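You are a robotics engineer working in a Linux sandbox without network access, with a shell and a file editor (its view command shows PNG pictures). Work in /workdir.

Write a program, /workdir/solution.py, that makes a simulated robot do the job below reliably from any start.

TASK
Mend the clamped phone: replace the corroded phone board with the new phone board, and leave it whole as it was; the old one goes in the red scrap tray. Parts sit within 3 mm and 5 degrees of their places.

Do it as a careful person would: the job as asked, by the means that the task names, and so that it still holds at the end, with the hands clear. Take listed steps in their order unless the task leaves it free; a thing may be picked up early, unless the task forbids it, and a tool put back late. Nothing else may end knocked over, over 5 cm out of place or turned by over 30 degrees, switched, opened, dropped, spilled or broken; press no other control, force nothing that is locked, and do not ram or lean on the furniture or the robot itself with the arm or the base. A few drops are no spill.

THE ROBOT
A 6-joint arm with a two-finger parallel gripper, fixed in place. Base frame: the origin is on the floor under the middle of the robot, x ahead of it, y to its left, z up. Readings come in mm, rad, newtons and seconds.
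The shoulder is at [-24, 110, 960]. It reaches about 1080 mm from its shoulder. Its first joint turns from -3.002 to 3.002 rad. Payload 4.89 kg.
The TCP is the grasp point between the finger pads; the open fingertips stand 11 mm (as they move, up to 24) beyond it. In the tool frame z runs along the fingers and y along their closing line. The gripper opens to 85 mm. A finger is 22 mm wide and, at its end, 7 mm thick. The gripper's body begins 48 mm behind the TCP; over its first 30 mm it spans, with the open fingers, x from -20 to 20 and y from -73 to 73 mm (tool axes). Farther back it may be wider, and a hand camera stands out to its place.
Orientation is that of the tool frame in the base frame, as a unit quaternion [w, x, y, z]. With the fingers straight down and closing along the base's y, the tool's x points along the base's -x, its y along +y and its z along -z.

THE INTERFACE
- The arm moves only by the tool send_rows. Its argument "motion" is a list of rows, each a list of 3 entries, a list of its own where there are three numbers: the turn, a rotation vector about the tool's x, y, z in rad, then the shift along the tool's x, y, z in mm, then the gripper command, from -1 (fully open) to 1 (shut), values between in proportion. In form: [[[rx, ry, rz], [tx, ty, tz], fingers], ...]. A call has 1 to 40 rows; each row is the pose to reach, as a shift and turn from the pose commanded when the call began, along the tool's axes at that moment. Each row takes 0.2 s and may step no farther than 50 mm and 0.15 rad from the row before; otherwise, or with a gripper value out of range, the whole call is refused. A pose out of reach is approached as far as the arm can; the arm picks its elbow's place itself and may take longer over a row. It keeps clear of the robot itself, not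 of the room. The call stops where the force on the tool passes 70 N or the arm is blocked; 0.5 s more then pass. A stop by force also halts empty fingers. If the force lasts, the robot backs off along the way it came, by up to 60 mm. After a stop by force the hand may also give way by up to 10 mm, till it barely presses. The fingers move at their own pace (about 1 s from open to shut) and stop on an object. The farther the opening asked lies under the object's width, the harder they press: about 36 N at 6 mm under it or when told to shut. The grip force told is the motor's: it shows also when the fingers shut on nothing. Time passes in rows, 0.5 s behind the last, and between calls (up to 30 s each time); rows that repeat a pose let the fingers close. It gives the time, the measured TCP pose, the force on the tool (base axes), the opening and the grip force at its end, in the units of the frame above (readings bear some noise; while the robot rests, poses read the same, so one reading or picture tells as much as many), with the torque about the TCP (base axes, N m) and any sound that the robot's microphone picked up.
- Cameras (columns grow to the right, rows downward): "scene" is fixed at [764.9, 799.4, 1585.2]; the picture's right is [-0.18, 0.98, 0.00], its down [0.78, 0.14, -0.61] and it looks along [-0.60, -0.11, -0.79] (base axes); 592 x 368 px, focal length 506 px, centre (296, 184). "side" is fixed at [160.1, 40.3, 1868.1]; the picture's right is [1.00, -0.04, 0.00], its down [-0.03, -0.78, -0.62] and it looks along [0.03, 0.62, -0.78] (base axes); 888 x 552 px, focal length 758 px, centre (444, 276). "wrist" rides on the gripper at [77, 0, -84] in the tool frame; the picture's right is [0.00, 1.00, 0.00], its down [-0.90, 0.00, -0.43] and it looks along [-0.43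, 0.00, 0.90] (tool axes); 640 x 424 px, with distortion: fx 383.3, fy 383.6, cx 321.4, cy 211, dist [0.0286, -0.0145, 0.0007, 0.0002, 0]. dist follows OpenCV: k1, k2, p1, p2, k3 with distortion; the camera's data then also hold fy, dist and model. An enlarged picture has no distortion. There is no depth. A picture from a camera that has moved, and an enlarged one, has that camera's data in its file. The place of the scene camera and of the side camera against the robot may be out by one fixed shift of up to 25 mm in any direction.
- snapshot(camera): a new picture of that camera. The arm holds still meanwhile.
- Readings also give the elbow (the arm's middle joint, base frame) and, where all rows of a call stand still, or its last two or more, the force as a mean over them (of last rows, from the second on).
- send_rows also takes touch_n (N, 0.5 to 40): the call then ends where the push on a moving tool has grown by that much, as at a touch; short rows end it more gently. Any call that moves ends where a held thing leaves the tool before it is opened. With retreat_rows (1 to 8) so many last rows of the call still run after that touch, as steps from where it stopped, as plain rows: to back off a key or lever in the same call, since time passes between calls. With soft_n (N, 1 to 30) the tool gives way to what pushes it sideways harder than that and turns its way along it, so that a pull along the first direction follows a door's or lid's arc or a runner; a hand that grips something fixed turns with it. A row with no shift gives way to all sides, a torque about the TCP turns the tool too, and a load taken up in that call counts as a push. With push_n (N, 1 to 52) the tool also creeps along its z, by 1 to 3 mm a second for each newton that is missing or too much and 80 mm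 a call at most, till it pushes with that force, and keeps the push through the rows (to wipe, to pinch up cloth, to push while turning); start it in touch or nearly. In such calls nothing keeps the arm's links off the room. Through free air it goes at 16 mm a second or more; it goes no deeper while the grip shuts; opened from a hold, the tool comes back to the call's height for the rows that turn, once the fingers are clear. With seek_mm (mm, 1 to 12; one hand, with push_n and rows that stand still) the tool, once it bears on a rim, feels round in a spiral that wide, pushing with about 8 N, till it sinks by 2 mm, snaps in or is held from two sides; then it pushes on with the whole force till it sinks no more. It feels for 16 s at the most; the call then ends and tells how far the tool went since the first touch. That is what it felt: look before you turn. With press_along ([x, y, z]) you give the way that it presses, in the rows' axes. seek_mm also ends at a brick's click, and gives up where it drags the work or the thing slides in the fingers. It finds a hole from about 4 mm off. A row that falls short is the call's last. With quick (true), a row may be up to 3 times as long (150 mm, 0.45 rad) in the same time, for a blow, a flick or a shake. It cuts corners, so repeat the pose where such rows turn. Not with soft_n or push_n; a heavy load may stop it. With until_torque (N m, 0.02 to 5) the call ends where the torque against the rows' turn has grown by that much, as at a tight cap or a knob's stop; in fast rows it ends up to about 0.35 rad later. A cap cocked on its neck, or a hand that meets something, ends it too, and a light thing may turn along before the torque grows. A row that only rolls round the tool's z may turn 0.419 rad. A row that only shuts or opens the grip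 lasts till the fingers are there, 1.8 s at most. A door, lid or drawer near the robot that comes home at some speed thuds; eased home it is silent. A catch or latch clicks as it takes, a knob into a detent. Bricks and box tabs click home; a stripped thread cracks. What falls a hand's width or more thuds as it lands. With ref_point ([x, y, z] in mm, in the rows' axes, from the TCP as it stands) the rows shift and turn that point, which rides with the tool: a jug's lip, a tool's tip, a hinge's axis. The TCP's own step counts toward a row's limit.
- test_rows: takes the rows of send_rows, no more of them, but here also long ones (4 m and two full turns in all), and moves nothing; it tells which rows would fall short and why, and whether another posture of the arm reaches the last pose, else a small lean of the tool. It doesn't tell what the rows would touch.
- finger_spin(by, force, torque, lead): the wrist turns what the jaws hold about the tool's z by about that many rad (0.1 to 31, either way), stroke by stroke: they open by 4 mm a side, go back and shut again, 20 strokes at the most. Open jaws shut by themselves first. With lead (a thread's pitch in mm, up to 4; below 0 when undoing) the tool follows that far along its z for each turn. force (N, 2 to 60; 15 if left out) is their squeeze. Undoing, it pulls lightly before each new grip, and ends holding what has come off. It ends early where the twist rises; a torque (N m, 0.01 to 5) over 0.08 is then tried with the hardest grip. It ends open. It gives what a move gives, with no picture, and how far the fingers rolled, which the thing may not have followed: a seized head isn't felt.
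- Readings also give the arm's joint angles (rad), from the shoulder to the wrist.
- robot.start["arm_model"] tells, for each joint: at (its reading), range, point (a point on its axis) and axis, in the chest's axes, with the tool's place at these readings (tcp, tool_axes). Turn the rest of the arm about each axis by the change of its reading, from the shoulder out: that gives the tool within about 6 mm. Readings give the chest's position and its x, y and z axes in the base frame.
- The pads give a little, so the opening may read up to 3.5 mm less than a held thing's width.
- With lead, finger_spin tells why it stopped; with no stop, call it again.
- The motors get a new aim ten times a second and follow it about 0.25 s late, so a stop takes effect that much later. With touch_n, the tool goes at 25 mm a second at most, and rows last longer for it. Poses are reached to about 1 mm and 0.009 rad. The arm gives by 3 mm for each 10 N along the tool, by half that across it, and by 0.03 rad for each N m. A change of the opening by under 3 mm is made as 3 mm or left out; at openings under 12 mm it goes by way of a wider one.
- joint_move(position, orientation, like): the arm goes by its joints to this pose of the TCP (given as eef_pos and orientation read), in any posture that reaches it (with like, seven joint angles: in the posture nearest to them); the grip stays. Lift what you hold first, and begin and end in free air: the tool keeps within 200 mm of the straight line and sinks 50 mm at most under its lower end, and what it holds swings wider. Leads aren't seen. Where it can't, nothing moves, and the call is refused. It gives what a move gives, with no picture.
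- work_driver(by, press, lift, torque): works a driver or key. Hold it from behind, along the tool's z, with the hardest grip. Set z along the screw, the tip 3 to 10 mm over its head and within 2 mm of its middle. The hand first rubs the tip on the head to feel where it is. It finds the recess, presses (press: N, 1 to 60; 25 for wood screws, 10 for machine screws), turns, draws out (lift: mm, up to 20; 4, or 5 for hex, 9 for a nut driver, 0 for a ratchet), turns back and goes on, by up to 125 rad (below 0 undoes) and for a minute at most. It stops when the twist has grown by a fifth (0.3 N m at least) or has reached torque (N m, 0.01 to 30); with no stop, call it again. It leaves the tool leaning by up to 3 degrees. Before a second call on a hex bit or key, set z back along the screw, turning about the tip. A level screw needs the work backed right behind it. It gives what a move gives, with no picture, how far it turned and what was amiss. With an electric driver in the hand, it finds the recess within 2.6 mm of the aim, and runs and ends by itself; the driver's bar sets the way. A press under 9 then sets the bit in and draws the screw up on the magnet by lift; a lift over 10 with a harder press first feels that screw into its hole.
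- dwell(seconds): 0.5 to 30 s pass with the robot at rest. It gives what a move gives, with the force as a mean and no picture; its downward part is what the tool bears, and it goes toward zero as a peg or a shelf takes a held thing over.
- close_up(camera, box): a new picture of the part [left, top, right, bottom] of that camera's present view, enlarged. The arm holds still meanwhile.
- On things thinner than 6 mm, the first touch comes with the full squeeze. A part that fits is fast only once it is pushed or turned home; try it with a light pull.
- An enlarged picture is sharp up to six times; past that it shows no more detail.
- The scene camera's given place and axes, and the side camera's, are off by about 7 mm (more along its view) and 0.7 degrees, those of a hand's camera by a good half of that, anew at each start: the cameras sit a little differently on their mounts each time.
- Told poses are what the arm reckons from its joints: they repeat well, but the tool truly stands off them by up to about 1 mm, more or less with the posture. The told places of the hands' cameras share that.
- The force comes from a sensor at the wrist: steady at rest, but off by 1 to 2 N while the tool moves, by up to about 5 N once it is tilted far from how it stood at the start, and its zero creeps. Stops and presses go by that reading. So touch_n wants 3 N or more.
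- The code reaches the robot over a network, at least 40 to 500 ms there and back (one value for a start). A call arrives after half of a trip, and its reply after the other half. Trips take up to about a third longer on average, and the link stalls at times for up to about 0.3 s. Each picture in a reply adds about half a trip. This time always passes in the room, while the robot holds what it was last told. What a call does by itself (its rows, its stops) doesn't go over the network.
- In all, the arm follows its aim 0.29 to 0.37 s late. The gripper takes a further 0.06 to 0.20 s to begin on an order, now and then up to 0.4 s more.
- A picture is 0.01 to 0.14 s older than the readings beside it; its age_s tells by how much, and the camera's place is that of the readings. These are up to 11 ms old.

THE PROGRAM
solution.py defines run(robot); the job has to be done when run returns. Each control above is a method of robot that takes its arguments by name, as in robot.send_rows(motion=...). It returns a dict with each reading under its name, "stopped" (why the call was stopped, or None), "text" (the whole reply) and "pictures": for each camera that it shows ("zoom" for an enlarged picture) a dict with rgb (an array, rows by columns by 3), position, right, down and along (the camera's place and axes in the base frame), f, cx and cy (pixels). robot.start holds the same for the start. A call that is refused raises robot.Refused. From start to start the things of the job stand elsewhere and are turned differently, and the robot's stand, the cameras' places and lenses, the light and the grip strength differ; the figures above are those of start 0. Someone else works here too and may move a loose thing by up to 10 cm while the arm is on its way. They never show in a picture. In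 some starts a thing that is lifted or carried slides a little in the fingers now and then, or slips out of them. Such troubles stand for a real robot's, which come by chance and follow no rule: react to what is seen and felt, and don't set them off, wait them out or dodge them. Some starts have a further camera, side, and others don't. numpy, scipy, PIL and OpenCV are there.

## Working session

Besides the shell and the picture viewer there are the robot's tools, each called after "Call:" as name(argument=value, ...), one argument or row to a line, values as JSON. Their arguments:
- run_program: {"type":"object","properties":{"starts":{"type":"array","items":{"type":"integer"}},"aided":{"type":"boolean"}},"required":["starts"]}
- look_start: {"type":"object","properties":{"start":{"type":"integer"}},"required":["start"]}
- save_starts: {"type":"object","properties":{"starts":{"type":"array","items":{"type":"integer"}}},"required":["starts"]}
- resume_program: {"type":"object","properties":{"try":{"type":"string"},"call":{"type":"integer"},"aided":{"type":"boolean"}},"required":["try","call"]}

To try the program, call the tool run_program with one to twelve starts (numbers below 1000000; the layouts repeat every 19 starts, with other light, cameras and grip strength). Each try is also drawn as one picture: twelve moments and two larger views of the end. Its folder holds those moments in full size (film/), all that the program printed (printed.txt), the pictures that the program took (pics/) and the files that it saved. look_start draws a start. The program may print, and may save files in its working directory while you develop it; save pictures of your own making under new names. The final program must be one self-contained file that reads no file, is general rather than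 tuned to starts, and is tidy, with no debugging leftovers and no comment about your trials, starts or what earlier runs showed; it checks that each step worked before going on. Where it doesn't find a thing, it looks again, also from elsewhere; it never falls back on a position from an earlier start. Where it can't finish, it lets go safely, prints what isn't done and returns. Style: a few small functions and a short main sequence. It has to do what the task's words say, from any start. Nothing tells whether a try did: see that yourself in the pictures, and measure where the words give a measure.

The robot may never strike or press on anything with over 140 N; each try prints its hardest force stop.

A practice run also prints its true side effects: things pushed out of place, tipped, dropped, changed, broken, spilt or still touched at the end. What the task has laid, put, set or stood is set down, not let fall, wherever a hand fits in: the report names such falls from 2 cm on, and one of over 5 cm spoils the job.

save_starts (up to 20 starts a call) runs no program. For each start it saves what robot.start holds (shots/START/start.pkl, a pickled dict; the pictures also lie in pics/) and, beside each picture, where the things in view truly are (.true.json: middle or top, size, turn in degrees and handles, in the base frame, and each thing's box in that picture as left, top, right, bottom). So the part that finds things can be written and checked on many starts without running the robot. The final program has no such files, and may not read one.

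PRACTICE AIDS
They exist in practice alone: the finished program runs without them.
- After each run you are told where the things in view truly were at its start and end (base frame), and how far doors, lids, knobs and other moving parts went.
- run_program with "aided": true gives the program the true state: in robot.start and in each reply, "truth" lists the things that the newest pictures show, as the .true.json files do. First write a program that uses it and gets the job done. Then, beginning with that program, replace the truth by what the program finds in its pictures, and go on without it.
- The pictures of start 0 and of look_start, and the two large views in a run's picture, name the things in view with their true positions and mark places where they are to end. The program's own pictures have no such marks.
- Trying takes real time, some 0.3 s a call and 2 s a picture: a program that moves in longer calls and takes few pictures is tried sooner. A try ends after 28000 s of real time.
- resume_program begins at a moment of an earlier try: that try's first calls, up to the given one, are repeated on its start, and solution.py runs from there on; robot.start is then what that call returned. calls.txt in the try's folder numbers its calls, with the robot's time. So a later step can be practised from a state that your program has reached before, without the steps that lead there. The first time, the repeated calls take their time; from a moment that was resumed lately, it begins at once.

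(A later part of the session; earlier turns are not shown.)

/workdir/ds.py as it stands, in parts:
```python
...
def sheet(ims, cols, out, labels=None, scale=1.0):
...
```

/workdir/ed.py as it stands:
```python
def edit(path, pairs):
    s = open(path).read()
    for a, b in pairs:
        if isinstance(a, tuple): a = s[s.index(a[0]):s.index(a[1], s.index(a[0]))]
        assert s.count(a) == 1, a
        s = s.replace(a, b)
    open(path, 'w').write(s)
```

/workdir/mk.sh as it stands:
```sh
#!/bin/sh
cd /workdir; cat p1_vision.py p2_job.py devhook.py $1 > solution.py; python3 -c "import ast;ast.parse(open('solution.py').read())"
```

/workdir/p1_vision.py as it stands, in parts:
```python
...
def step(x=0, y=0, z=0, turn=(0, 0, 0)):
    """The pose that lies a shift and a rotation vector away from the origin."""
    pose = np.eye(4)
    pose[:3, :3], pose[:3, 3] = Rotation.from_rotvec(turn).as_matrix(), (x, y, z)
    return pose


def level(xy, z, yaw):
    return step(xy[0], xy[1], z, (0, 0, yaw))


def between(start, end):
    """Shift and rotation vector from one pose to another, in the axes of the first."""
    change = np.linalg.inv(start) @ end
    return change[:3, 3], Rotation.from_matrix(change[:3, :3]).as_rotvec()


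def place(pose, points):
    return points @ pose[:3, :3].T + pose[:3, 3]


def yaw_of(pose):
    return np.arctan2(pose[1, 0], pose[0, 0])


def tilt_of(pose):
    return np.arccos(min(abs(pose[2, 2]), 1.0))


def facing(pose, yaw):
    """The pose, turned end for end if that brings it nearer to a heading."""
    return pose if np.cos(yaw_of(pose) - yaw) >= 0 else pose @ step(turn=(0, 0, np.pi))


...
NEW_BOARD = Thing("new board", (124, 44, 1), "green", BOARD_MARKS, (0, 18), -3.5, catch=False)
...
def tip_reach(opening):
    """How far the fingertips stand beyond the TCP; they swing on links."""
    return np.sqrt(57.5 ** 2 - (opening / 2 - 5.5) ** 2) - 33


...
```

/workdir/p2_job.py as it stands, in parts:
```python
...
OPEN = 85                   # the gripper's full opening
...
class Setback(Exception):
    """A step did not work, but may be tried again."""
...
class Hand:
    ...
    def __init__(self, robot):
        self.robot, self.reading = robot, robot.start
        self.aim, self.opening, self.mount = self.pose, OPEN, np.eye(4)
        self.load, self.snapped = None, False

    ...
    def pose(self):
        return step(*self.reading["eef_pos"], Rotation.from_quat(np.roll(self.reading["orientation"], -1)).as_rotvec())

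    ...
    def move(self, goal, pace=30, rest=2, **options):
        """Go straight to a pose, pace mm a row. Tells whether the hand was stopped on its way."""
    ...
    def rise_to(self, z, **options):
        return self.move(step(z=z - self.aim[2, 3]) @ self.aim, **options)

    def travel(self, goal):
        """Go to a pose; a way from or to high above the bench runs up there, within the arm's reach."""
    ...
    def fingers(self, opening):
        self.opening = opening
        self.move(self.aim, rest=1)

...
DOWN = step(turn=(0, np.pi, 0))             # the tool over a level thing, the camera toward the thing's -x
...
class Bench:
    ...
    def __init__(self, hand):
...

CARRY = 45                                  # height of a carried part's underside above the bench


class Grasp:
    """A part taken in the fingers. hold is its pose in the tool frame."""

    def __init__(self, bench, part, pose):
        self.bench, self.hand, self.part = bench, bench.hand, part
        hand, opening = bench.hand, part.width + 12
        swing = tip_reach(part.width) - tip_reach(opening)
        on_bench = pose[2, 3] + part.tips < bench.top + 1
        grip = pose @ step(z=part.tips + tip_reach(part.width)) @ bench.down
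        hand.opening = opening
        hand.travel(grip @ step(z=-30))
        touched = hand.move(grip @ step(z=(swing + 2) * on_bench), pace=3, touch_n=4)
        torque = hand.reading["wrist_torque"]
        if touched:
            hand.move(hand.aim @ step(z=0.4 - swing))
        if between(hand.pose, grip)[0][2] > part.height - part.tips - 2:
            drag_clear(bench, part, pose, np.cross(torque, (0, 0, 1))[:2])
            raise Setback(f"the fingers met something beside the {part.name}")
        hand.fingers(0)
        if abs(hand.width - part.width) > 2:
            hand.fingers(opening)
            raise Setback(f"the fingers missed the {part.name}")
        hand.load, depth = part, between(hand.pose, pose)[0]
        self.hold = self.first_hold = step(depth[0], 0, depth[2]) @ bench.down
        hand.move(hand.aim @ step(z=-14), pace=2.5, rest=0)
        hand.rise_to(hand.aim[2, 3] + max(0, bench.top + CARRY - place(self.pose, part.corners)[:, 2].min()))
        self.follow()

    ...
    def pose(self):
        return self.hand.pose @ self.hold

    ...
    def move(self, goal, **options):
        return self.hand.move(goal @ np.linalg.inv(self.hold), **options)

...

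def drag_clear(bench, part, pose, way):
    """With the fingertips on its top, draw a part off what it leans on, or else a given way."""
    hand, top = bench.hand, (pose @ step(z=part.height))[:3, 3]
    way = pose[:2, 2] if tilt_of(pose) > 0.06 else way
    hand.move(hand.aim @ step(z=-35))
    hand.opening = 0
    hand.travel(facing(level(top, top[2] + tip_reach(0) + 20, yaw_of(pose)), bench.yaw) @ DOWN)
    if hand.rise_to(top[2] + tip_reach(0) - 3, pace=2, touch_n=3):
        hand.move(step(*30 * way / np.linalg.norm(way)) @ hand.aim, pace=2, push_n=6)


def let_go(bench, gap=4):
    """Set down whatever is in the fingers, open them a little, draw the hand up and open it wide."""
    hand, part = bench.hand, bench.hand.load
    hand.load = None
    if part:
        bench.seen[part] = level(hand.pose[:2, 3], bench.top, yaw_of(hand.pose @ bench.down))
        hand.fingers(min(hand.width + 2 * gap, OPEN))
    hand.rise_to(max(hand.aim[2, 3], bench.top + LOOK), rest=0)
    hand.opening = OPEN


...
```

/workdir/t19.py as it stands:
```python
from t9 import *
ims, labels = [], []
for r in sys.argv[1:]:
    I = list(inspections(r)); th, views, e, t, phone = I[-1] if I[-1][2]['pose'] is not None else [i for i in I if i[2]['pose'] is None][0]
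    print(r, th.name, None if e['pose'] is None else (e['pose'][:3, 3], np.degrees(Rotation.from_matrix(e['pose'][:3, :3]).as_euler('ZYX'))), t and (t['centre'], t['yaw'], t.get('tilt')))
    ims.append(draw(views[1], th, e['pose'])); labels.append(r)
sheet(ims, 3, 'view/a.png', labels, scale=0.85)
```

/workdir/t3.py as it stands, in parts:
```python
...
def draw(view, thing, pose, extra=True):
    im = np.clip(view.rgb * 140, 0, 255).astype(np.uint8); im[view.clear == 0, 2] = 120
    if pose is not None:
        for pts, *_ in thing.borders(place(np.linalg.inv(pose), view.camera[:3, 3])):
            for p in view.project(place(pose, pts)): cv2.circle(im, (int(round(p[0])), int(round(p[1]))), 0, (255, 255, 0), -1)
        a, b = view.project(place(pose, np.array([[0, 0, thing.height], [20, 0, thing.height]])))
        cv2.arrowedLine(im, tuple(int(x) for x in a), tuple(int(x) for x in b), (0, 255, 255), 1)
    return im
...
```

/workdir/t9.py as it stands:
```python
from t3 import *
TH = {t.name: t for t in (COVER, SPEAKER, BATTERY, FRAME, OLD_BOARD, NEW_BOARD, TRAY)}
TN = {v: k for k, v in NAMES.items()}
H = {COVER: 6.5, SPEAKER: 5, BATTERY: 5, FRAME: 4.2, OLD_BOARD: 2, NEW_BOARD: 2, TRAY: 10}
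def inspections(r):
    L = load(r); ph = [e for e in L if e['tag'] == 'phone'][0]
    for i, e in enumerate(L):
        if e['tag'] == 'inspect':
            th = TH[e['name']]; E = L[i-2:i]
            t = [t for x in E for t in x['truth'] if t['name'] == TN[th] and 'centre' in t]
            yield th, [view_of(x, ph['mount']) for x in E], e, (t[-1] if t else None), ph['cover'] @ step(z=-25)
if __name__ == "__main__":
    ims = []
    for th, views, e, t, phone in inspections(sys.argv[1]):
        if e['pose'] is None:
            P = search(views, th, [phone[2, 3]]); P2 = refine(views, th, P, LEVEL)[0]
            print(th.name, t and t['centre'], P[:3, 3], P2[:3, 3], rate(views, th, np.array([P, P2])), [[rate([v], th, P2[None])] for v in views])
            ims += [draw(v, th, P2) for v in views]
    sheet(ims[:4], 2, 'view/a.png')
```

Call:
run_program(
  starts=[19,25,27,28,30],
  aided=true,
)

```text
start 19: the program ran to its end; ended at 815 s after 421 calls; force stops 0; side effects: none; picture: runs/025_start19/film.png
truly, at the start (base frame, mm): new phone board middle [248.0, 646.0, 763.0], turned 33.0 degrees; inner frame middle [329.0, 842.0, 774.0], turned 45.0 degrees; ribbed phone cover middle [329.0, 842.0, 781.0], turned 45.0 degrees; red scrap tray top [78.0, 699.0, 754.0], turned 62.0 degrees; board rest middle [248.0, 646.0, 755.0], turned 33.0 degrees
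truly, at the end (base frame, mm): new phone board middle [329.0, 842.0, 770.0], turned 45.0 degrees; inner frame middle [329.0, 842.0, 774.0], turned 45.0 degrees; ribbed phone cover middle [329.0, 842.0, 781.0], turned 45.0 degrees; corroded phone board middle [93.0, 694.0, 756.0], turned 63.0 degrees; red scrap tray top [78.0, 699.0, 754.0], turned 62.0 degrees; board rest middle [248.0, 646.0, 755.0], turned 33.0 degrees; red scrap tray middle [78.0, 699.0, 760.0], turned 62.0 degrees; phone leaflet middle [109.0, 1036.0, 883.0], turned 45.0 degrees
Trying again: the loudspeaker was dropped on purpose.
Trying again: the inner frame was dropped on purpose.
Trying again: the corroded board slipped from the fingers.
Trying again: the new board was dropped on purpose.
Trying again: the fingers missed the new board.
Trying again: the fingers missed the new board.
Trying again: the fingers missed the new board.
Trying again: the battery was dropped on purpose.
Trying again: the fingers met something beside the loudspeaker.
Trying again: the loudspeaker was dropped on purpose.
The phone is mended, and the corroded board is in the scrap tray.

start 25: the program ran to its end; ended at 823 s after 428 calls; force stops 0; side effects: none; picture: runs/025_start25/film.png
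truly, at the start (base frame, mm): new phone board middle [389.0, 601.0, 763.0], turned 52.0 degrees; inner frame middle [400.0, 771.0, 774.0], turned 45.0 degrees; ribbed phone cover middle [400.0, 771.0, 781.0], turned 45.0 degrees; red scrap tray top [198.0, 738.0, 754.0], turned 28.0 degrees; red scrap tray middle [198.0, 738.0, 760.0], turned 28.0 degrees
truly, at the end (base frame, mm): new phone board middle [402.0, 703.0, 762.0], turned 45.0 degrees; inner frame middle [469.0, 729.0, 754.0], turned 44.0 degrees; thick battery middle [566.0, 633.0, 755.0], turned 45.0 degrees; loudspeaker module middle [339.0, 676.0, 755.0], turned 44.0 degrees; ribbed phone cover middle [461.0, 533.0, 756.0], turned 45.0 degrees; corroded phone board middle [198.0, 738.0, 756.0], turned 28.0 degrees; red scrap tray top [198.0, 738.0, 754.0], turned 28.0 degrees; board rest middle [389.0, 601.0, 755.0], turned 52.0 degrees; red scrap tray middle [198.0, 738.0, 760.0], turned 28.0 degrees; phone leaflet middle [67.0, 868.0, 883.0], turned 45.0 degrees; tall cell comb middle [626.0, 934.0, 762.0], turned 135.0 degrees
Trying again: the cover was dropped on purpose.
Trying again: the fingers met something beside the cover.
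Trying again: the fingers met something beside the cover.
Trying again: the fingers met something beside the cover.
Trying again: the inner frame was dropped on purpose.
Trying again: the fingers met something beside the inner frame.
Trying again: the corroded board was dropped on purpose.
Trying again: the new board was dropped on purpose.
Trying again: the fingers met something beside the new board.
Trying again: the fingers met something beside the new board.
Trying again: the fingers met something beside the new board.
Trying again: the fingers met something beside the new board.
Trying again: the fingers met something beside the new board.
Trying again: the fingers met something beside the new board.
Trying again: the fingers met something beside the new board.
Stopped: the new board would not go to its place. Not done: put in the new board, put in the inner frame, put in the battery, put in the loudspeaker, put in the cover.

start 27: the program ran to its end; ended at 650 s after 357 calls; force stops 0; side effects: none; picture: runs/025_start27/film.png
truly, at the start (base frame, mm): new phone board middle [379.0, 473.0, 763.0], turned 8.0 degrees; inner frame middle [364.0, 666.0, 774.0], turned 45.0 degrees; ribbed phone cover middle [364.0, 666.0, 781.0], turned 45.0 degrees; red scrap tray top [126.0, 517.0, 754.0], turned 43.0 degrees; red scrap tray middle [126.0, 517.0, 760.0], turned 43.0 degrees; tall cell comb middle [590.0, 828.0, 762.0], turned 135.0 degrees
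truly, at the end (base frame, mm): new phone board middle [379.0, 473.0, 763.0], turned 8.0 degrees; inner frame middle [480.0, 623.0, 754.0], turned 45.0 degrees; thick battery middle [245.0, 474.0, 755.0], turned 43.0 degrees; loudspeaker module middle [383.0, 560.0, 755.0], turned 45.0 degrees; ribbed phone cover middle [548.0, 537.0, 756.0], turned 45.0 degrees; corroded phone board middle [140.0, 620.0, 763.0], turned 39.0 degrees; red scrap tray top [120.0, 608.0, 754.0], turned 40.0 degrees; red scrap tray middle [120.0, 608.0, 760.0], turned 40.0 degrees; phone leaflet middle [132.0, 839.0, 883.0], turned 39.0 degrees
Trying again: the battery was dropped on purpose.
Trying again: the corroded board was dropped on purpose.
Trying again: the fingers met something beside the corroded board.
Trying again: the fingers met something beside the corroded board.
Trying again: the fingers met something beside the corroded board.
Trying again: the fingers met something beside the corroded board.
Trying again: the fingers met something beside the corroded board.
Trying again: the fingers met something beside the corroded board.
Trying again: the fingers met something beside the corroded board.
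Stopped: the corroded board would not go to its place. Not done: scrap the corroded board, put in the new board, put in the inner frame, put in the battery, put in the loudspeaker, put in the cover.

start 28: the program ran to its end; ended at 515 s after 278 calls; force stops 0; side effects: none; picture: runs/025_start28/film.png
truly, at the start (base frame, mm): new phone board middle [437.0, 537.0, 763.0], turned 52.0 degrees; inner frame middle [435.0, 736.0, 774.0], turned 45.0 degrees; ribbed phone cover middle [435.0, 736.0, 781.0], turned 45.0 degrees; red scrap tray top [231.0, 694.0, 754.0], turned 65.0 degrees; phone leaflet middle [105.0, 844.0, 883.0], turned 41.0 degrees
truly, at the end (base frame, mm): new phone board middle [437.0, 537.0, 763.0], turned 52.0 degrees; inner frame middle [531.0, 673.0, 754.0], turned 45.0 degrees; thick battery middle [360.0, 589.0, 755.0], turned 45.0 degrees; loudspeaker module middle [304.0, 532.0, 755.0], turned 45.0 degrees; ribbed phone cover middle [600.0, 592.0, 756.0], turned 45.0 degrees; corroded phone board middle [306.0, 662.0, 752.0], turned 72.0 degrees; red scrap tray top [225.0, 695.0, 754.0], turned 69.0 degrees; red scrap tray middle [225.0, 695.0, 760.0], turned 69.0 degrees; phone leaflet middle [105.0, 844.0, 883.0], turned 41.0 degrees
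Trying again: the corroded board was dropped on purpose.
Trying again: the fingers met something beside the corroded board.
Trying again: the fingers met something beside the corroded board.
Trying again: the fingers met something beside the corroded board.
Trying again: the fingers met something beside the corroded board.
Trying again: the fingers met something beside the corroded board.
Trying again: the fingers met something beside the corroded board.
Trying again: the fingers met something beside the corroded board.
Stopped: the corroded board would not go to its place. Not done: scrap the corroded board, put in the new board, put in the inner frame, put in the battery, put in the loudspeaker, put in the cover.

start 30: the program ran to its end; ended at 542 s after 297 calls; force stops 0; side effects: none; picture: runs/025_start30/film.png
truly, at the start (base frame, mm): new phone board middle [220.0, 504.0, 763.0], turned 23.0 degrees; inner frame middle [329.0, 701.0, 774.0], turned 45.0 degrees; ribbed phone cover middle [329.0, 701.0, 781.0], turned 45.0 degrees; red scrap tray top [131.0, 606.0, 754.0], turned 33.0 degrees; red scrap tray middle [131.0, 606.0, 760.0], turned 33.0 degrees
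truly, at the end (base frame, mm): new phone board middle [242.0, 553.0, 752.0], turned 19.0 degrees; inner frame middle [383.0, 633.0, 754.0], turned 45.0 degrees; thick battery middle [498.0, 717.0, 755.0], turned 45.0 degrees; loudspeaker module middle [343.0, 483.0, 755.0], turned 45.0 degrees; ribbed phone cover middle [480.0, 547.0, 756.0], turned 45.0 degrees; corroded phone board middle [131.0, 606.0, 756.0], turned 34.0 degrees; red scrap tray top [131.0, 606.0, 754.0], turned 33.0 degrees; board rest middle [222.0, 502.0, 755.0], turned 20.0 degrees; red scrap tray middle [131.0, 606.0, 760.0], turned 33.0 degrees; phone leaflet middle [123.0, 909.0, 883.0], turned 37.0 degrees
Trying again: the inner frame was dropped on purpose.
Trying again: the new board was dropped on purpose.
Trying again: the fingers met something beside the new board.
Trying again: the fingers met something beside the new board.
Trying again: the fingers met something beside the new board.
Trying again: the fingers met something beside the new board.
Trying again: the fingers met something beside the new board.
Trying again: the fingers met something beside the new board.
Trying again: the fingers met something beside the new board.
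Stopped: the new board would not go to its place. Not done: put in the new board, put in the inner frame, put in the battery, put in the loudspeaker, put in the cover.
```

```bash
cd /workdir && for s in 28 30; do echo == $s; awk '/DROP.*board/{f=1} f' runs/025_start$s/log.txt | grep -v -e look_from -e rate -e 'let_go' -e 'clear/travel' | sed 's/stopped in row/S/; s/: the force on the tool changed by as much//' | cut -c1-175 | head -24; awk '/DROP.*board/{f=1} f' runs/025_start$s/log.txt | grep INSPECT | cut -c1-150 | tail -5; done
```

```text
== 28
DROP corroded board False 0.48 [335.4 717.1 813.5] ypr[-125.38    0.46 -179.89]
  177 t=332.8 attempt/carry                            p=[335.4 717.1 813.5] F=[0.5, -0.3, -0.1] T=[0.05, 0.04, 0.03] w=53.6   
PRINT Trying again: the corroded board was dropped on purpose.
  178 t=334.7 recover/fingers                          p=[335.4 717.1 813.5] F=[0.2, -0.2, 0.2] T=[0.02, 0.0, 0.03] w=0.0   
INSPECT corroded board [329.12 713.71 756.3 ] ypr[ 66.53   0.13 -15.15]  | true [329. 713. 756.] y67.0 tilt15
  185 t=344.0 attempt/travel                           p=[317.1 719.3 803.7] F=[-0.1, 0.0, 0.2] T=[-0.01, -0.05, 0.02] w=56.5   
  186 t=345.7 attempt                                  p=[319.7 718.5 796.5] F=[-0.6, -0.1, 1.1] T=[-0.02, -0.09, 0.02] w=56.5 {'touch_n': 4} S 5 a 
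  187 t=347.1 attempt                                  p=[318.6 718.4 797.7] F=[-0.5, 0.1, 0.2] T=[-0.03, -0.09, 0.02] w=56.5   
  188 t=348.6 attempt/drag_clear                       p=[310.5 721.9 832. ] F=[-0.2, 0.3, 0.0] T=[-0.08, -0.02, -0.01] w=56.5   
  190 t=353.1 drag_clear/rise_to                       p=[328.9 713.8 784.7] F=[-0.1, 0.1, 1.2] T=[0.04, -0.03, 0.01] w=0.0 {'touch_n': 3} S 11  
  191 t=357.3 attempt/drag_clear                       p=[301.3 725.7 774. ] F=[-0.2, -0.9, 3.1] T=[-0.01, -0.03, 0.01] w=0.0 {'push_n': 6}  
PRINT Trying again: the fingers met something beside the corroded board.
INSPECT corroded board [328.17 714.25 755.58] ypr[ 66.31  -0.05 -14.57]  | true [328. 713. 756.] y66.0 tilt14
  197 t=366.2 attempt/travel                           p=[317.2 719.4 802. ] F=[-0.6, 0.3, 0.5] T=[-0.05, -0.08, 0.02] w=56.5   
  198 t=367.9 attempt                                  p=[319.4 718.6 792.8] F=[-0.4, 0.2, 1.1] T=[-0.01, -0.07, 0.04] w=56.5 {'touch_n': 4} S 5 a 
  199 t=369.2 attempt                                  p=[319.2 718.6 794.4] F=[-0.7, 0.4, 0.5] T=[-0.09, -0.1, 0.03] w=56.5   
  200 t=370.8 attempt/drag_clear                       p=[310.9 722.  828.4] F=[-0.2, 0.3, 0.1] T=[-0.07, -0.04, 0.01] w=56.5   
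  202 t=375.3 drag_clear/rise_to                       p=[327.5 714.7 784.4] F=[-0.4, 0.0, 1.0] T=[0.03, -0.08, 0.03] w=0.0 {'touch_n': 3} S 11  
  203 t=379.4 attempt/drag_clear                       p=[299.9 726.1 774. ] F=[-0.1, -1.4, 2.1] T=[0.04, 0.03, 0.03] w=0.0 {'push_n': 6}  
PRINT Trying again: the fingers met something beside the corroded board.
INSPECT corroded board [326.15 715.19 755.1 ] ypr[ 65.95  -0.11 -13.65]  | true [326. 714. 755.] y66.0 tilt14
  209 t=388.6 attempt/travel                           p=[316.  720.2 802.2] F=[-0.3, 0.1, 0.2] T=[-0.02, -0.08, 0.04] w=56.5   
  210 t=390.3 attempt                                  p=[318.9 718.9 792.5] F=[-0.7, 0.1, 1.5] T=[0.01, -0.14, 0.02] w=56.5 {'touch_n': 4} S 6 a 
  211 t=391.7 attempt                                  p=[317.6 718.9 794. ] F=[-0.8, 0.1, 0.1] T=[-0.02, -0.12, 0.01] w=56.5   
INSPECT corroded board [313.16 697.1  750.29] ypr[65.09  0.    0.  ]  | true [313. 696. 750.] y65.0 tilt0
INSPECT corroded board [315.04 695.75 750.38] ypr[65.54  0.    0.  ]  | true [315. 695. 750.] y66.0 tilt0
INSPECT corroded board [300.02 680.01 750.31] ypr[65.63  0.    0.  ]  | true [300. 679. 750.] y66.0 tilt0
INSPECT corroded board [299.92 679.82 750.11] ypr[65.61  0.    0.  ]  | true [300. 679. 750.] y66.0 tilt0
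INSPECT corroded board [305.53 662.58 750.36] ypr[71.68  0.    0.  ]  | true [306. 662. 750.] y72.0 tilt0
== 30
DROP new board True 0.21 [241.7 545.7 812.3] ypr[-152.23   -0.25 -179.94]
  204 t=367.4 insert/carry                             p=[241.8 545.9 812.6] F=[-0.5, -0.3, -0.4] T=[0.01, -0.04, 0.02] w=54.7   
PRINT Trying again: the new board was dropped on purpose.
  205 t=369.3 recover/fingers                          p=[241.8 545.9 812.6] F=[-0.7, -0.2, -0.4] T=[0.01, -0.08, 0.01] w=0.0   
INSPECT new board [242.33 548.14 756.5 ] ypr[ 16.35   0.25 -17.27]  | true [243. 548. 756.] y16.0 tilt17
  212 t=378.9 attempt/travel                           p=[238.6 562.1 803. ] F=[-0.3, 0.0, 1.7] T=[0.07, 0.0, 0.06] w=56.0   
  213 t=381.9 attempt                                  p=[240.3 554.5 778.2] F=[-0.7, -0.2, 2.9] T=[0.1, -0.03, 0.04] w=56.0 {'touch_n': 4} S 12  
  214 t=383.1 attempt                                  p=[239.9 555.4 780. ] F=[-0.2, -0.6, 1.7] T=[0.14, 0.01, 0.05] w=56.0   
  215 t=384.6 attempt/drag_clear                       p=[237.4 565.4 813.1] F=[-1.0, -0.6, 0.9] T=[0.11, -0.12, 0.06] w=56.0   
  217 t=389.0 drag_clear/rise_to                       p=[242.  548.1 785.1] F=[0.2, -1.0, 1.4] T=[0.08, 0.07, 0.03] w=0.0 {'touch_n': 3} S 11  
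  218 t=393.2 attempt/drag_clear                       p=[234.3 577.1 773.6] F=[0.0, -2.9, 7.6] T=[0.02, 0.11, 0.04] w=0.0 {'push_n': 6}  
PRINT Trying again: the fingers met something beside the new board.
INSPECT new board [242.19 548.74 756.38] ypr[ 16.82   0.27 -16.9 ]  | true [243. 549. 756.] y17.0 tilt16
  224 t=401.9 attempt/travel                           p=[238.4 562.3 802.8] F=[-1.4, -0.3, 2.0] T=[0.12, -0.13, 0.1] w=56.3   
  225 t=404.7 attempt                                  p=[240.4 555.6 778.1] F=[-0.7, -0.9, 2.9] T=[0.13, -0.12, 0.06] w=56.3 {'touch_n': 4} S 11  
  226 t=406.0 attempt                                  p=[240.5 555.5 779. ] F=[-0.3, 0.1, 1.5] T=[0.06, 0.0, 0.04] w=56.3   
  227 t=407.5 attempt/drag_clear                       p=[237.8 566.  812.8] F=[-0.4, -0.1, 1.2] T=[0.04, -0.02, 0.04] w=56.3   
  229 t=411.9 drag_clear/rise_to                       p=[242.1 549.1 784.8] F=[-0.6, -0.1, 1.2] T=[-0.01, -0.04, 0.01] w=0.0 {'touch_n': 3} S 11  
  230 t=416.2 attempt/drag_clear                       p=[233.6 578.  773.4] F=[0.4, -1.2, 4.7] T=[-0.05, 0.13, 0.01] w=0.0 {'push_n': 6}  
PRINT Trying again: the fingers met something beside the new board.
INSPECT new board [241.99 549.15 756.32] ypr[ 17.03   0.32 -16.53]  | true [243. 550. 756.] y17.0 tilt16
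  236 t=425.2 attempt/travel                           p=[238.8 562.7 802.9] F=[-1.1, 0.2, 1.4] T=[0.02, -0.09, 0.05] w=56.3   
  237 t=428.0 attempt                                  p=[241.  555.9 778.2] F=[-0.8, 0.1, 3.3] T=[0.06, -0.05, 0.07] w=56.3 {'touch_n': 4} S 12  
  238 t=429.3 attempt                                  p=[241.  555.9 780.1] F=[-1.2, 1.0, 1.1] T=[-0.08, -0.12, 0.07] w=56.3   
INSPECT new board [242.08 549.78 755.94] ypr[ 17.45   0.29 -16.13]  | true [243. 550. 756.] y17.0 tilt16
INSPECT new board [241.96 550.27 756.33] ypr[ 17.74   0.43 -16.06]  | true [243. 551. 756.] y18.0 tilt15
INSPECT new board [242.03 550.79 755.99] ypr[ 18.03   0.45 -15.48]  | true [243. 551. 756.] y18.0 tilt15
INSPECT new board [241.94 551.39 755.92] ypr[ 18.52   0.34 -15.21]  | true [243. 552. 756.] y19.0 tilt15
INSPECT new board [241.31 552.88 750.01] ypr[18.49  0.    0.  ]  | true [242. 553. 750.] y19.0 tilt0
```

```bash
cd /workdir && awk '/DROP new board/{f=1} f' runs/025_start19/log.txt | grep -v -e look_from -e rate -e 'let_go' -e 'clear/travel' -e attempt/travel | sed 's/stopped in row/S/; s/: the force on the tool changed by as much//; s/T=[^]]*]//' | cut -c1-165 | head -26; grep -B3 -A4 'slipped' runs/025_start19/log.txt | grep -e left -e FOLLOW | cut -c1-170;  grep -A9 'slipped' runs/025_start19/log.txt | grep INSP; python3 t19.py 025_start{25,27} >/dev/null; python3 - <<'E'
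from t9 import *
I = list(inspections('025_start25')); ims = [draw(v, I[-1][0], I[-1][2]['pose']) for v in I[-1][1]]
I = [i for i in inspections('025_start19') if i[0] is NEW_BOARD][2]; ims += [draw(v, I[0], I[2]['pose']) for v in I[1]]
sheet(ims, 2, 'view/a.png')
E
```

```text
DROP new board True 0.95 [325.5 832.5 815.4] ypr[-135.59    0.13  179.68]
  225 t=435.5 insert/carry                             p=[325.4 832.3 814.8] F=[0.2, -0.5, -0.1]  w=54.1   
PRINT Trying again: the new board was dropped on purpose.
  226 t=437.6 recover/fingers                          p=[325.4 832.3 814.8] F=[-0.2, -0.4, 0.2]  w=0.0   
INSPECT new board [323.81 832.39 774.15] ypr[45.06  1.9  10.5 ]  | true [324. 832. 773.] y45.0 tilt11
  234 t=451.7 attempt                                  p=[326.8 830.3 792.5] F=[0.4, -0.7, 0.2]  w=56.4 {'touch_n': 4}  
  235 t=457.8 attempt/fingers                          p=[327.7 829.6 792.6] F=[1.6, -3.7, -0.1]  w=46.3   
  236 t=459.7 attempt/fingers                          p=[327.8 829.5 792.5] F=[0.4, -0.7, 0.5]  w=55.9   
PRINT Trying again: the fingers missed the new board.
INSPECT new board [323.64 832.05 774.16] ypr[45.05  1.79 10.63]  | true [324. 832. 773.] y45.0 tilt11
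  243 t=472.4 attempt                                  p=[327.  829.6 792.3] F=[0.1, -0.6, 0.1]  w=55.9 {'touch_n': 4}  
  244 t=478.5 attempt/fingers                          p=[327.6 828.8 792.4] F=[2.0, -4.1, 0.2]  w=46.3   
  245 t=480.6 attempt/fingers                          p=[327.6 828.8 792.4] F=[0.4, -0.1, 0.6]  w=55.9   
PRINT Trying again: the fingers missed the new board.
INSPECT new board [323.28 831.7  774.35] ypr[44.94  1.85 10.89]  | true [323. 832. 773.] y45.0 tilt11
  252 t=493.8 attempt                                  p=[326.  829.7 792.3] F=[-0.2, -0.6, 0.3]  w=55.9 {'touch_n': 4}  
  253 t=499.9 attempt/fingers                          p=[327.1 828.  792.5] F=[2.0, -3.0, 1.6]  w=46.3   
  254 t=501.4 attempt/fingers                          p=[326.3 829.2 792.2] F=[-0.1, -0.9, -0.2]  w=55.9   
PRINT Trying again: the fingers missed the new board.
INSPECT new board [322.34 829.51 772.93] ypr[48.72  5.42  5.93]  | true [322. 830. 772.] y49.0 tilt7
  261 t=514.3 attempt                                  p=[325.1 830.4 791.5] F=[-0.1, -0.2, 0.3]  w=55.9 {'touch_n': 4}  
  262 t=516.2 attempt/fingers                          p=[326.5 829.1 791.8] F=[4.0, -3.2, 2.0]  w=44.5   
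  263 t=518.3 attempt                                  p=[326.4 830.1 805.1] F=[0.3, -0.3, -0.7]  w=44.5   
  264 t=519.8 attempt/rise_to                          p=[327.  830.  822.5] F=[0.0, 0.0, -0.2]  w=44.5   
FOLLOW new board [ 0.51 -0.45 -0.57] [-0.07 -0.25  0.85] [324.45 829.6  802.83] ypr[49.26  5.25  6.04]  | true [324. 830. 802.] y49.0 tilt8
  266 t=521.7 insert/carry                             p=[324.  830.  815.5] F=[0.1, -0.6, -0.1]  w=44.5   
FOLLOW corroded board [-0.26 -0.6   0.03] [-0.04  0.52 -0.14] [329.28 841.72 796.38] ypr[45.04  0.32  0.12]  | true [329. 842. 795.] y45.0 tilt0
  201 t=396.4 attempt/carry                            p=[ 77.6 700.  814.8] F=[0.3, -0.6, -0.2] T=[0.07, 0.05, 0.0] w=0.5 {'touch_n': 6} stopped in row 12: the held thin
INSPECT corroded board [ 93.43 693.9  755.31] ypr[63.11  0.    0.  ]  | true [ 93. 694. 754.] y63.0 tilt0
```

View /workdir/view/a.png

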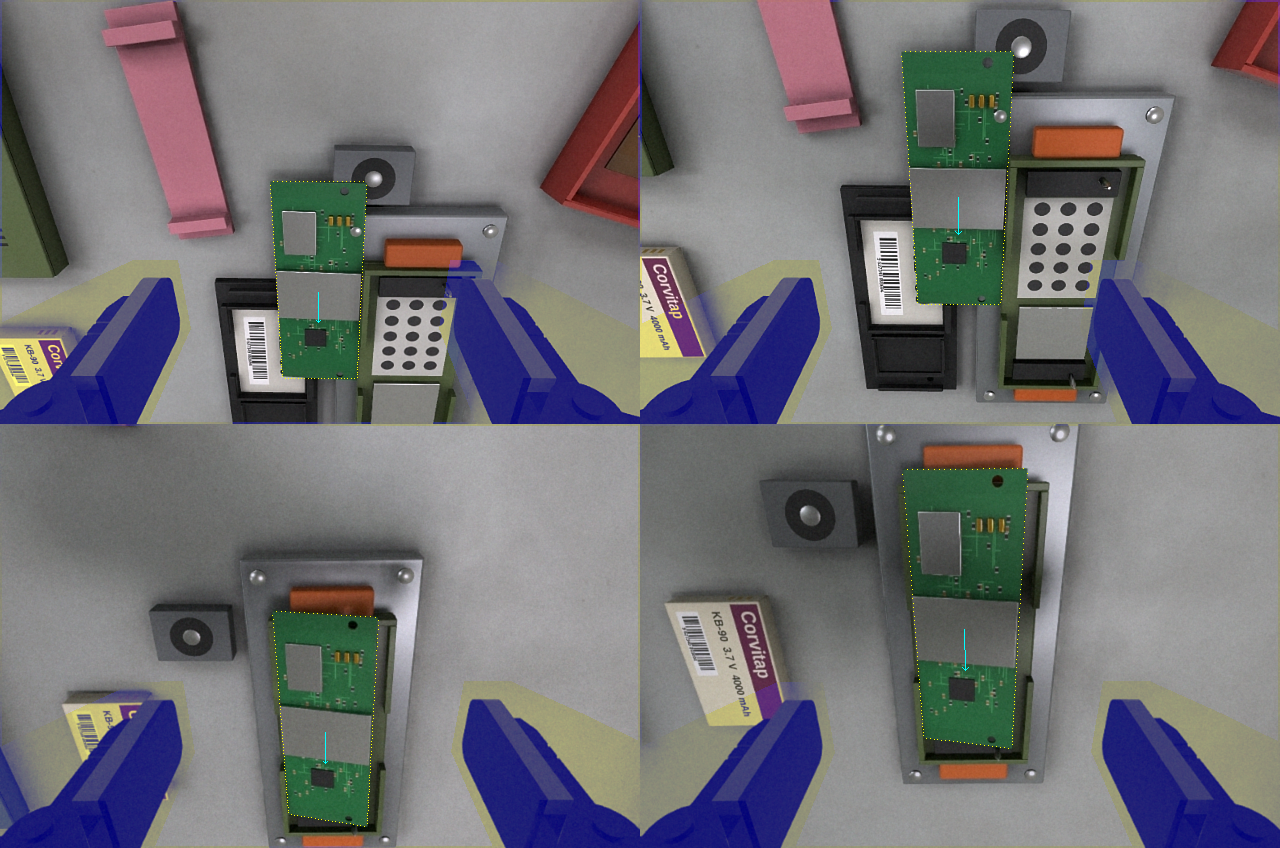

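```bash
cd /workdir && python3 - <<'E'
from ed import edit
edit('p2_job.py', [
(("    def __init__(self, bench, part, pose):\n        self.bench", "        hand.fingers(0)\n        if abs(hand.width - part.width)"), '''    def __init__(self, bench, part, pose):
        self.bench, self.hand, self.part = bench, bench.hand, part
        hand = bench.hand
        if not any(straddle(bench, part, pose, part.width + play) for play in (12, 4)):
            rake_clear(bench, part, pose)
            raise Setback(f"the fingers met something beside the {part.name}")
'''),
("            hand.fingers(opening)\n            raise Setback(f\"the fingers missed", "            hand.fingers(min(hand.width + 8, OPEN))\n            raise Setback(f\"the fingers missed"),
(("def drag_clear(", "def let_go("), ""),
('''class Grasp:''', '''def straddle(bench, part, pose, opening):
    """Bring the open fingers down on both sides of a part. Tells whether they got deep enough."""
    hand, swing = bench.hand, tip_reach(part.width) - tip_reach(opening)
    grip = pose @ step(z=part.tips + tip_reach(part.width)) @ bench.down
    on_bench = pose[2, 3] + part.tips < bench.top + 1
    hand.opening = min(opening, hand.opening)
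    hand.travel(grip @ step(z=-30))
    if hand.move(grip @ step(z=(swing + 2) * on_bench), pace=3, touch_n=4):
        hand.move(hand.aim @ step(z=0.4 - swing))
    return part.tips + between(hand.pose, grip)[0][2] < max(part.height, SHIELD) - 1.5


def rake_clear(bench, part, pose):
    """Push a part by its upper edge off what it leans on or, if it lies level, lengthwise toward the robot."""
    hand = bench.hand
    lean = -pose[2, :2] if tilt_of(pose) > 0.06 else np.array([-pose[:2, 3] @ pose[:2, 0], 0])
    axis = np.argmax(abs(lean))
    way = np.sign(lean[axis]) * np.eye(3)[axis]
    edge, way = place(pose, -way * part.size / 2), level((0, 0), 0, yaw_of(pose))[:3, :3] @ way
    start = facing(level(edge - way * (15, 11)[axis], edge[2] + tip_reach(0), yaw_of(pose)), bench.yaw) @ DOWN
    hand.rise_to(start[2, 3] + 40)
    hand.opening = 0
    hand.travel(start @ step(z=-35))
    if hand.move(start @ step(z=8), pace=2.5, touch_n=3):
        hand.move(step(*45 * way) @ hand.aim, pace=2, push_n=3, touch_n=12)
    else:
        hand.move(start)
        hand.move(step(*45 * way) @ start, pace=2, touch_n=8)


class Grasp:'''),
("CARRY = 45 ", "SHIELD = 4                                  # height of a board at its middle, where it is taken\nCARRY = 45 "),
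("    hand.opening = min(opening, hand.opening)\n", "    hand.opening = opening\n"),
])
E
./mk.sh drops.py
```

```text
(no output)
```

Call:
run_program(
  starts=[25,27,28,30],
  aided=true,
)

```text
start 25: the program ran to its end; ended at 731 s after 382 calls; force stops 0; side effects: none; picture: runs/026_start25/film.png
truly, at the start (base frame, mm): new phone board middle [389.0, 601.0, 763.0], turned 52.0 degrees; inner frame middle [400.0, 771.0, 774.0], turned 45.0 degrees; ribbed phone cover middle [400.0, 771.0, 781.0], turned 45.0 degrees; red scrap tray top [198.0, 738.0, 754.0], turned 28.0 degrees; red scrap tray middle [198.0, 738.0, 760.0], turned 28.0 degrees
truly, at the end (base frame, mm): new phone board middle [399.0, 772.0, 770.0], turned 45.0 degrees; inner frame middle [400.0, 771.0, 774.0], turned 45.0 degrees; ribbed phone cover middle [400.0, 771.0, 781.0], turned 45.0 degrees; corroded phone board middle [197.0, 737.0, 756.0], turned 28.0 degrees; red scrap tray top [198.0, 738.0, 754.0], turned 28.0 degrees; board rest middle [389.0, 601.0, 755.0], turned 52.0 degrees; red scrap tray middle [198.0, 738.0, 760.0], turned 28.0 degrees; phone leaflet middle [67.0, 868.0, 883.0], turned 45.0 degrees
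Trying again: the cover was dropped on purpose.
Trying again: the inner frame was dropped on purpose.
Trying again: the corroded board was dropped on purpose.
Trying again: the new board was dropped on purpose.
Trying again: the battery was dropped on purpose.
The phone is mended, and the corroded board is in the scrap tray.

start 27: the program ran to its end; ended at 765 s after 407 calls; force stops 0; side effects: none; picture: runs/026_start27/film.png
truly, at the start (base frame, mm): new phone board middle [379.0, 473.0, 763.0], turned 8.0 degrees; inner frame middle [364.0, 666.0, 774.0], turned 45.0 degrees; ribbed phone cover middle [364.0, 666.0, 781.0], turned 45.0 degrees; red scrap tray top [126.0, 517.0, 754.0], turned 43.0 degrees; red scrap tray middle [126.0, 517.0, 760.0], turned 43.0 degrees; tall cell comb middle [590.0, 828.0, 762.0], turned 135.0 degrees
truly, at the end (base frame, mm): new phone board middle [381.0, 610.0, 759.0], turned 45.0 degrees; inner frame middle [480.0, 622.0, 754.0], turned 45.0 degrees; thick battery middle [246.0, 475.0, 755.0], turned 44.0 degrees; loudspeaker module middle [389.0, 556.0, 755.0], turned 50.0 degrees; ribbed phone cover middle [547.0, 537.0, 756.0], turned 45.0 degrees; corroded phone board middle [143.0, 528.0, 756.0], turned 41.0 degrees; red scrap tray top [127.0, 526.0, 754.0], turned 41.0 degrees; board rest middle [379.0, 473.0, 755.0], turned 8.0 degrees; phone leaflet middle [132.0, 839.0, 883.0], turned 39.0 degrees; red scrap tray middle [127.0, 526.0, 760.0], turned 41.0 degrees; tall cell comb middle [590.0, 828.0, 762.0], turned 135.0 degrees; flat cell comb middle [498.0, 920.0, 754.0], turned 135.0 degrees
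Trying again: the battery was dropped on purpose.
Trying again: the corroded board was dropped on purpose.
Trying again: the fingers missed the corroded board.
Trying again: the fingers missed the corroded board.
Trying again: the fingers met something beside the corroded board.
Trying again: the fingers met something beside the corroded board.
Trying again: the fingers met something beside the corroded board.
Trying again: the new board was dropped on purpose.
Trying again: the fingers met something beside the new board.
Trying again: the fingers met something beside the new board.
Trying again: the fingers met something beside the new board.
Trying again: the fingers met something beside the new board.
Trying again: the fingers missed the new board.
Trying again: the fingers met something beside the new board.
Trying again: the fingers met something beside the new board.
Stopped: the new board would not go to its place. Not done: put in the new board, put in the inner frame, put in the battery, put in the loudspeaker, put in the cover.

start 28: the program ran to its end; ended at 831 s after 443 calls; force stops 0; side effects: none; picture: runs/026_start28/film.png
truly, at the start (base frame, mm): new phone board middle [437.0, 537.0, 763.0], turned 52.0 degrees; inner frame middle [435.0, 736.0, 774.0], turned 45.0 degrees; ribbed phone cover middle [435.0, 736.0, 781.0], turned 45.0 degrees; red scrap tray top [231.0, 694.0, 754.0], turned 65.0 degrees; phone leaflet middle [105.0, 844.0, 883.0], turned 41.0 degrees
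truly, at the end (base frame, mm): new phone board middle [435.0, 736.0, 770.0], turned 45.0 degrees; inner frame middle [435.0, 736.0, 774.0], turned 45.0 degrees; ribbed phone cover middle [435.0, 736.0, 781.0], turned 45.0 degrees; corroded phone board middle [231.0, 694.0, 756.0], turned 66.0 degrees; red scrap tray top [230.0, 694.0, 754.0], turned 66.0 degrees; red scrap tray middle [230.0, 694.0, 760.0], turned 66.0 degrees; board rest middle [382.0, 480.0, 755.0], turned 49.0 degrees; phone leaflet middle [105.0, 844.0, 883.0], turned 41.0 degrees; tall cell comb middle [661.0, 899.0, 762.0], turned 135.0 degrees
Trying again: the corroded board was dropped on purpose.
Trying again: the new board was dropped on purpose.
Trying again: the fingers met something beside the new board.
Trying again: the fingers met something beside the new board.
Trying again: the fingers met something beside the new board.
Trying again: the fingers met something beside the new board.
Trying again: the battery was dropped on purpose.
The phone is mended, and the corroded board is in the scrap tray.

start 30: the program ran to its end; ended at 909 s after 506 calls; force stops 0; side effects: none; picture: runs/026_start30/film.png
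truly, at the start (base frame, mm): new phone board middle [220.0, 504.0, 763.0], turned 23.0 degrees; inner frame middle [329.0, 701.0, 774.0], turned 45.0 degrees; ribbed phone cover middle [329.0, 701.0, 781.0], turned 45.0 degrees; red scrap tray top [131.0, 606.0, 754.0], turned 33.0 degrees; red scrap tray middle [131.0, 606.0, 760.0], turned 33.0 degrees
truly, at the end (base frame, mm): new phone board middle [328.0, 701.0, 770.0], turned 45.0 degrees; inner frame middle [329.0, 701.0, 774.0], turned 45.0 degrees; ribbed phone cover middle [329.0, 701.0, 781.0], turned 45.0 degrees; corroded phone board middle [131.0, 607.0, 756.0], turned 33.0 degrees; red scrap tray top [131.0, 606.0, 754.0], turned 33.0 degrees; phone leaflet middle [123.0, 909.0, 883.0], turned 37.0 degrees; red scrap tray middle [131.0, 606.0, 760.0], turned 33.0 degrees; board rest middle [195.0, 487.0, 755.0], turned 23.0 degrees; tall cell comb middle [555.0, 863.0, 762.0], turned 135.0 degrees; flat cell comb middle [463.0, 955.0, 754.0], turned 135.0 degrees
Trying again: the inner frame was dropped on purpose.
Trying again: the new board was dropped on purpose.
Trying again: the fingers missed the new board.
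Trying again: the fingers met something beside the new board.
Trying again: the fingers met something beside the new board.
Trying again: the fingers met something beside the new board.
Trying again: the fingers met something beside the new board.
Trying again: the inner frame was dropped on purpose.
Trying again: the fingers met something beside the inner frame.
Trying again: the fingers met something beside the inner frame.
Trying again: the fingers met something beside the inner frame.
Trying again: the fingers missed the inner frame.
The phone is mended, and the corroded board is in the scrap tray.
```

```bash
cd /workdir && cat > t20.py <<'E'
"""sequence of inspections of a thing after its n-th drop: python3 t20.py run name from count"""
from t9 import *
ims, labels = [], []
for arg in sys.argv[1:]:
    r, name, a, b = arg.split(':')
    for th, views, e, t, phone in [i for i in inspections(r) if name in i[0].name][int(a):int(b)]:
        ims.append(draw(views[1], th, e['pose'])); labels.append(f"{r[4:]} z{t and t['centre'][2]} tilt{t and t.get('tilt')}")
sheet(ims, 4, 'view/a.png', labels, scale=0.62)
E
python3 t20.py 026_start27:new:2:10 026_start28:new:2:7 026_start30:new:2:9;  awk '/DROP new board/{f=1} f' runs/026_start27/log.txt | grep -e 'rake_clear  ' -e 'rake_clear/rise' -e 'straddle  ' -e INSPECT | grep -e touch -e INSP | sed 's/stopped in row/S/; s/: the force on the tool changed by as much//; s/T=[^]]*]//; s/  */ /g' | cut -c1-150 | head -22
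```

```text
INSPECT new board [380.53 609.12 756.48] ypr[44.47 0.11 17.87] | true [381. 610. 757.] y45.0 tilt17
INSPECT new board [379.97 609.16 757.29] ypr[44.45 0.61 17.39] | true [381. 610. 757.] y45.0 tilt17
 307 t=575.8 straddle p=[384.4 605.5 779. ] F=[-1.9, 3.1, -0.8] w=56.4 {'touch_n': 4} S 12 
 310 t=581.5 straddle p=[385.9 604. 782.1] F=[0.2, -0.8, 1.1] w=48.4 {'touch_n': 4} S 11 
 314 t=590.1 attempt/rake_clear p=[357.3 632.4 792.8] F=[-0.2, 0.4, -0.1] w=0.0 {'touch_n': 3} S 15 
 315 t=591.6 attempt/rake_clear p=[357.6 632. 792.5] F=[-1.9, 1.9, -0.5] w=0.0 {'push_n': 3, 'touch_n': 12} S 4 a 
INSPECT new board [379.92 609.32 757.44] ypr[44.48 0.63 17.23] | true [381. 610. 757.] y45.0 tilt17
 322 t=603.9 straddle p=[385.2 604.5 780.1] F=[-0.6, 0.4, 0.8] w=56.0 {'touch_n': 4} S 12 
 325 t=609.7 straddle p=[386. 603.9 782.3] F=[0.5, -0.9, 1.1] w=48.0 {'touch_n': 4} S 11 
 329 t=618.3 attempt/rake_clear p=[357. 632.5 792. ] F=[-0.9, 0.6, -0.3] w=0.0 {'touch_n': 3} S 15 
 330 t=619.7 attempt/rake_clear p=[357.2 632.3 792. ] F=[-2.2, 1.2, 0.1] w=0.0 {'push_n': 3, 'touch_n': 12} S 4 a 
INSPECT new board [379.86 609.21 757.11] ypr[44.46 0.45 17.12] | true [381. 610. 757.] y45.0 tilt17
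 337 t=631.5 straddle p=[384.8 604.7 779.8] F=[-2.0, 0.7, 0.3] w=56.0 {'touch_n': 4} S 11 
 340 t=637.1 straddle p=[385.9 603.7 782.2] F=[0.5, -1.0, 0.2] w=48.0 {'touch_n': 4} S 11 
 344 t=645.9 attempt/rake_clear p=[357.1 632.3 792.2] F=[-0.2, 0.1, -0.1] w=0.0 {'touch_n': 3} S 15 
 345 t=647.3 attempt/rake_clear p=[357.2 632.2 792.3] F=[-0.5, 0.9, -0.3] w=0.0 {'push_n': 3, 'touch_n': 12} S 4 a 
INSPECT new board [379.99 609.14 757.29] ypr[44.47 0.55 17.25] | true [381. 610. 757.] y45.0 tilt17
 352 t=659.6 straddle p=[385.3 603.8 780.3] F=[-0.7, 0.0, 1.2] w=56.4 {'touch_n': 4} S 11 
 355 t=665.1 straddle p=[386.5 603.4 781.8] F=[0.1, -0.8, 1.0] w=48.4 {'touch_n': 4} S 10 
 359 t=673.6 attempt/rake_clear p=[357.3 632.5 792.5] F=[0.4, 0.4, -0.3] w=0.0 {'touch_n': 3} S 15 
 360 t=675.1 attempt/rake_clear p=[357.4 632. 792.3] F=[-0.6, 1.1, -0.8] w=0.0 {'push_n': 3, 'touch_n': 12} S 4 a 
INSPECT new board [379.99 609.25 756.84] ypr[44.38 0.12 17.17] | true [381. 610. 757.] y45.0 tilt17
```

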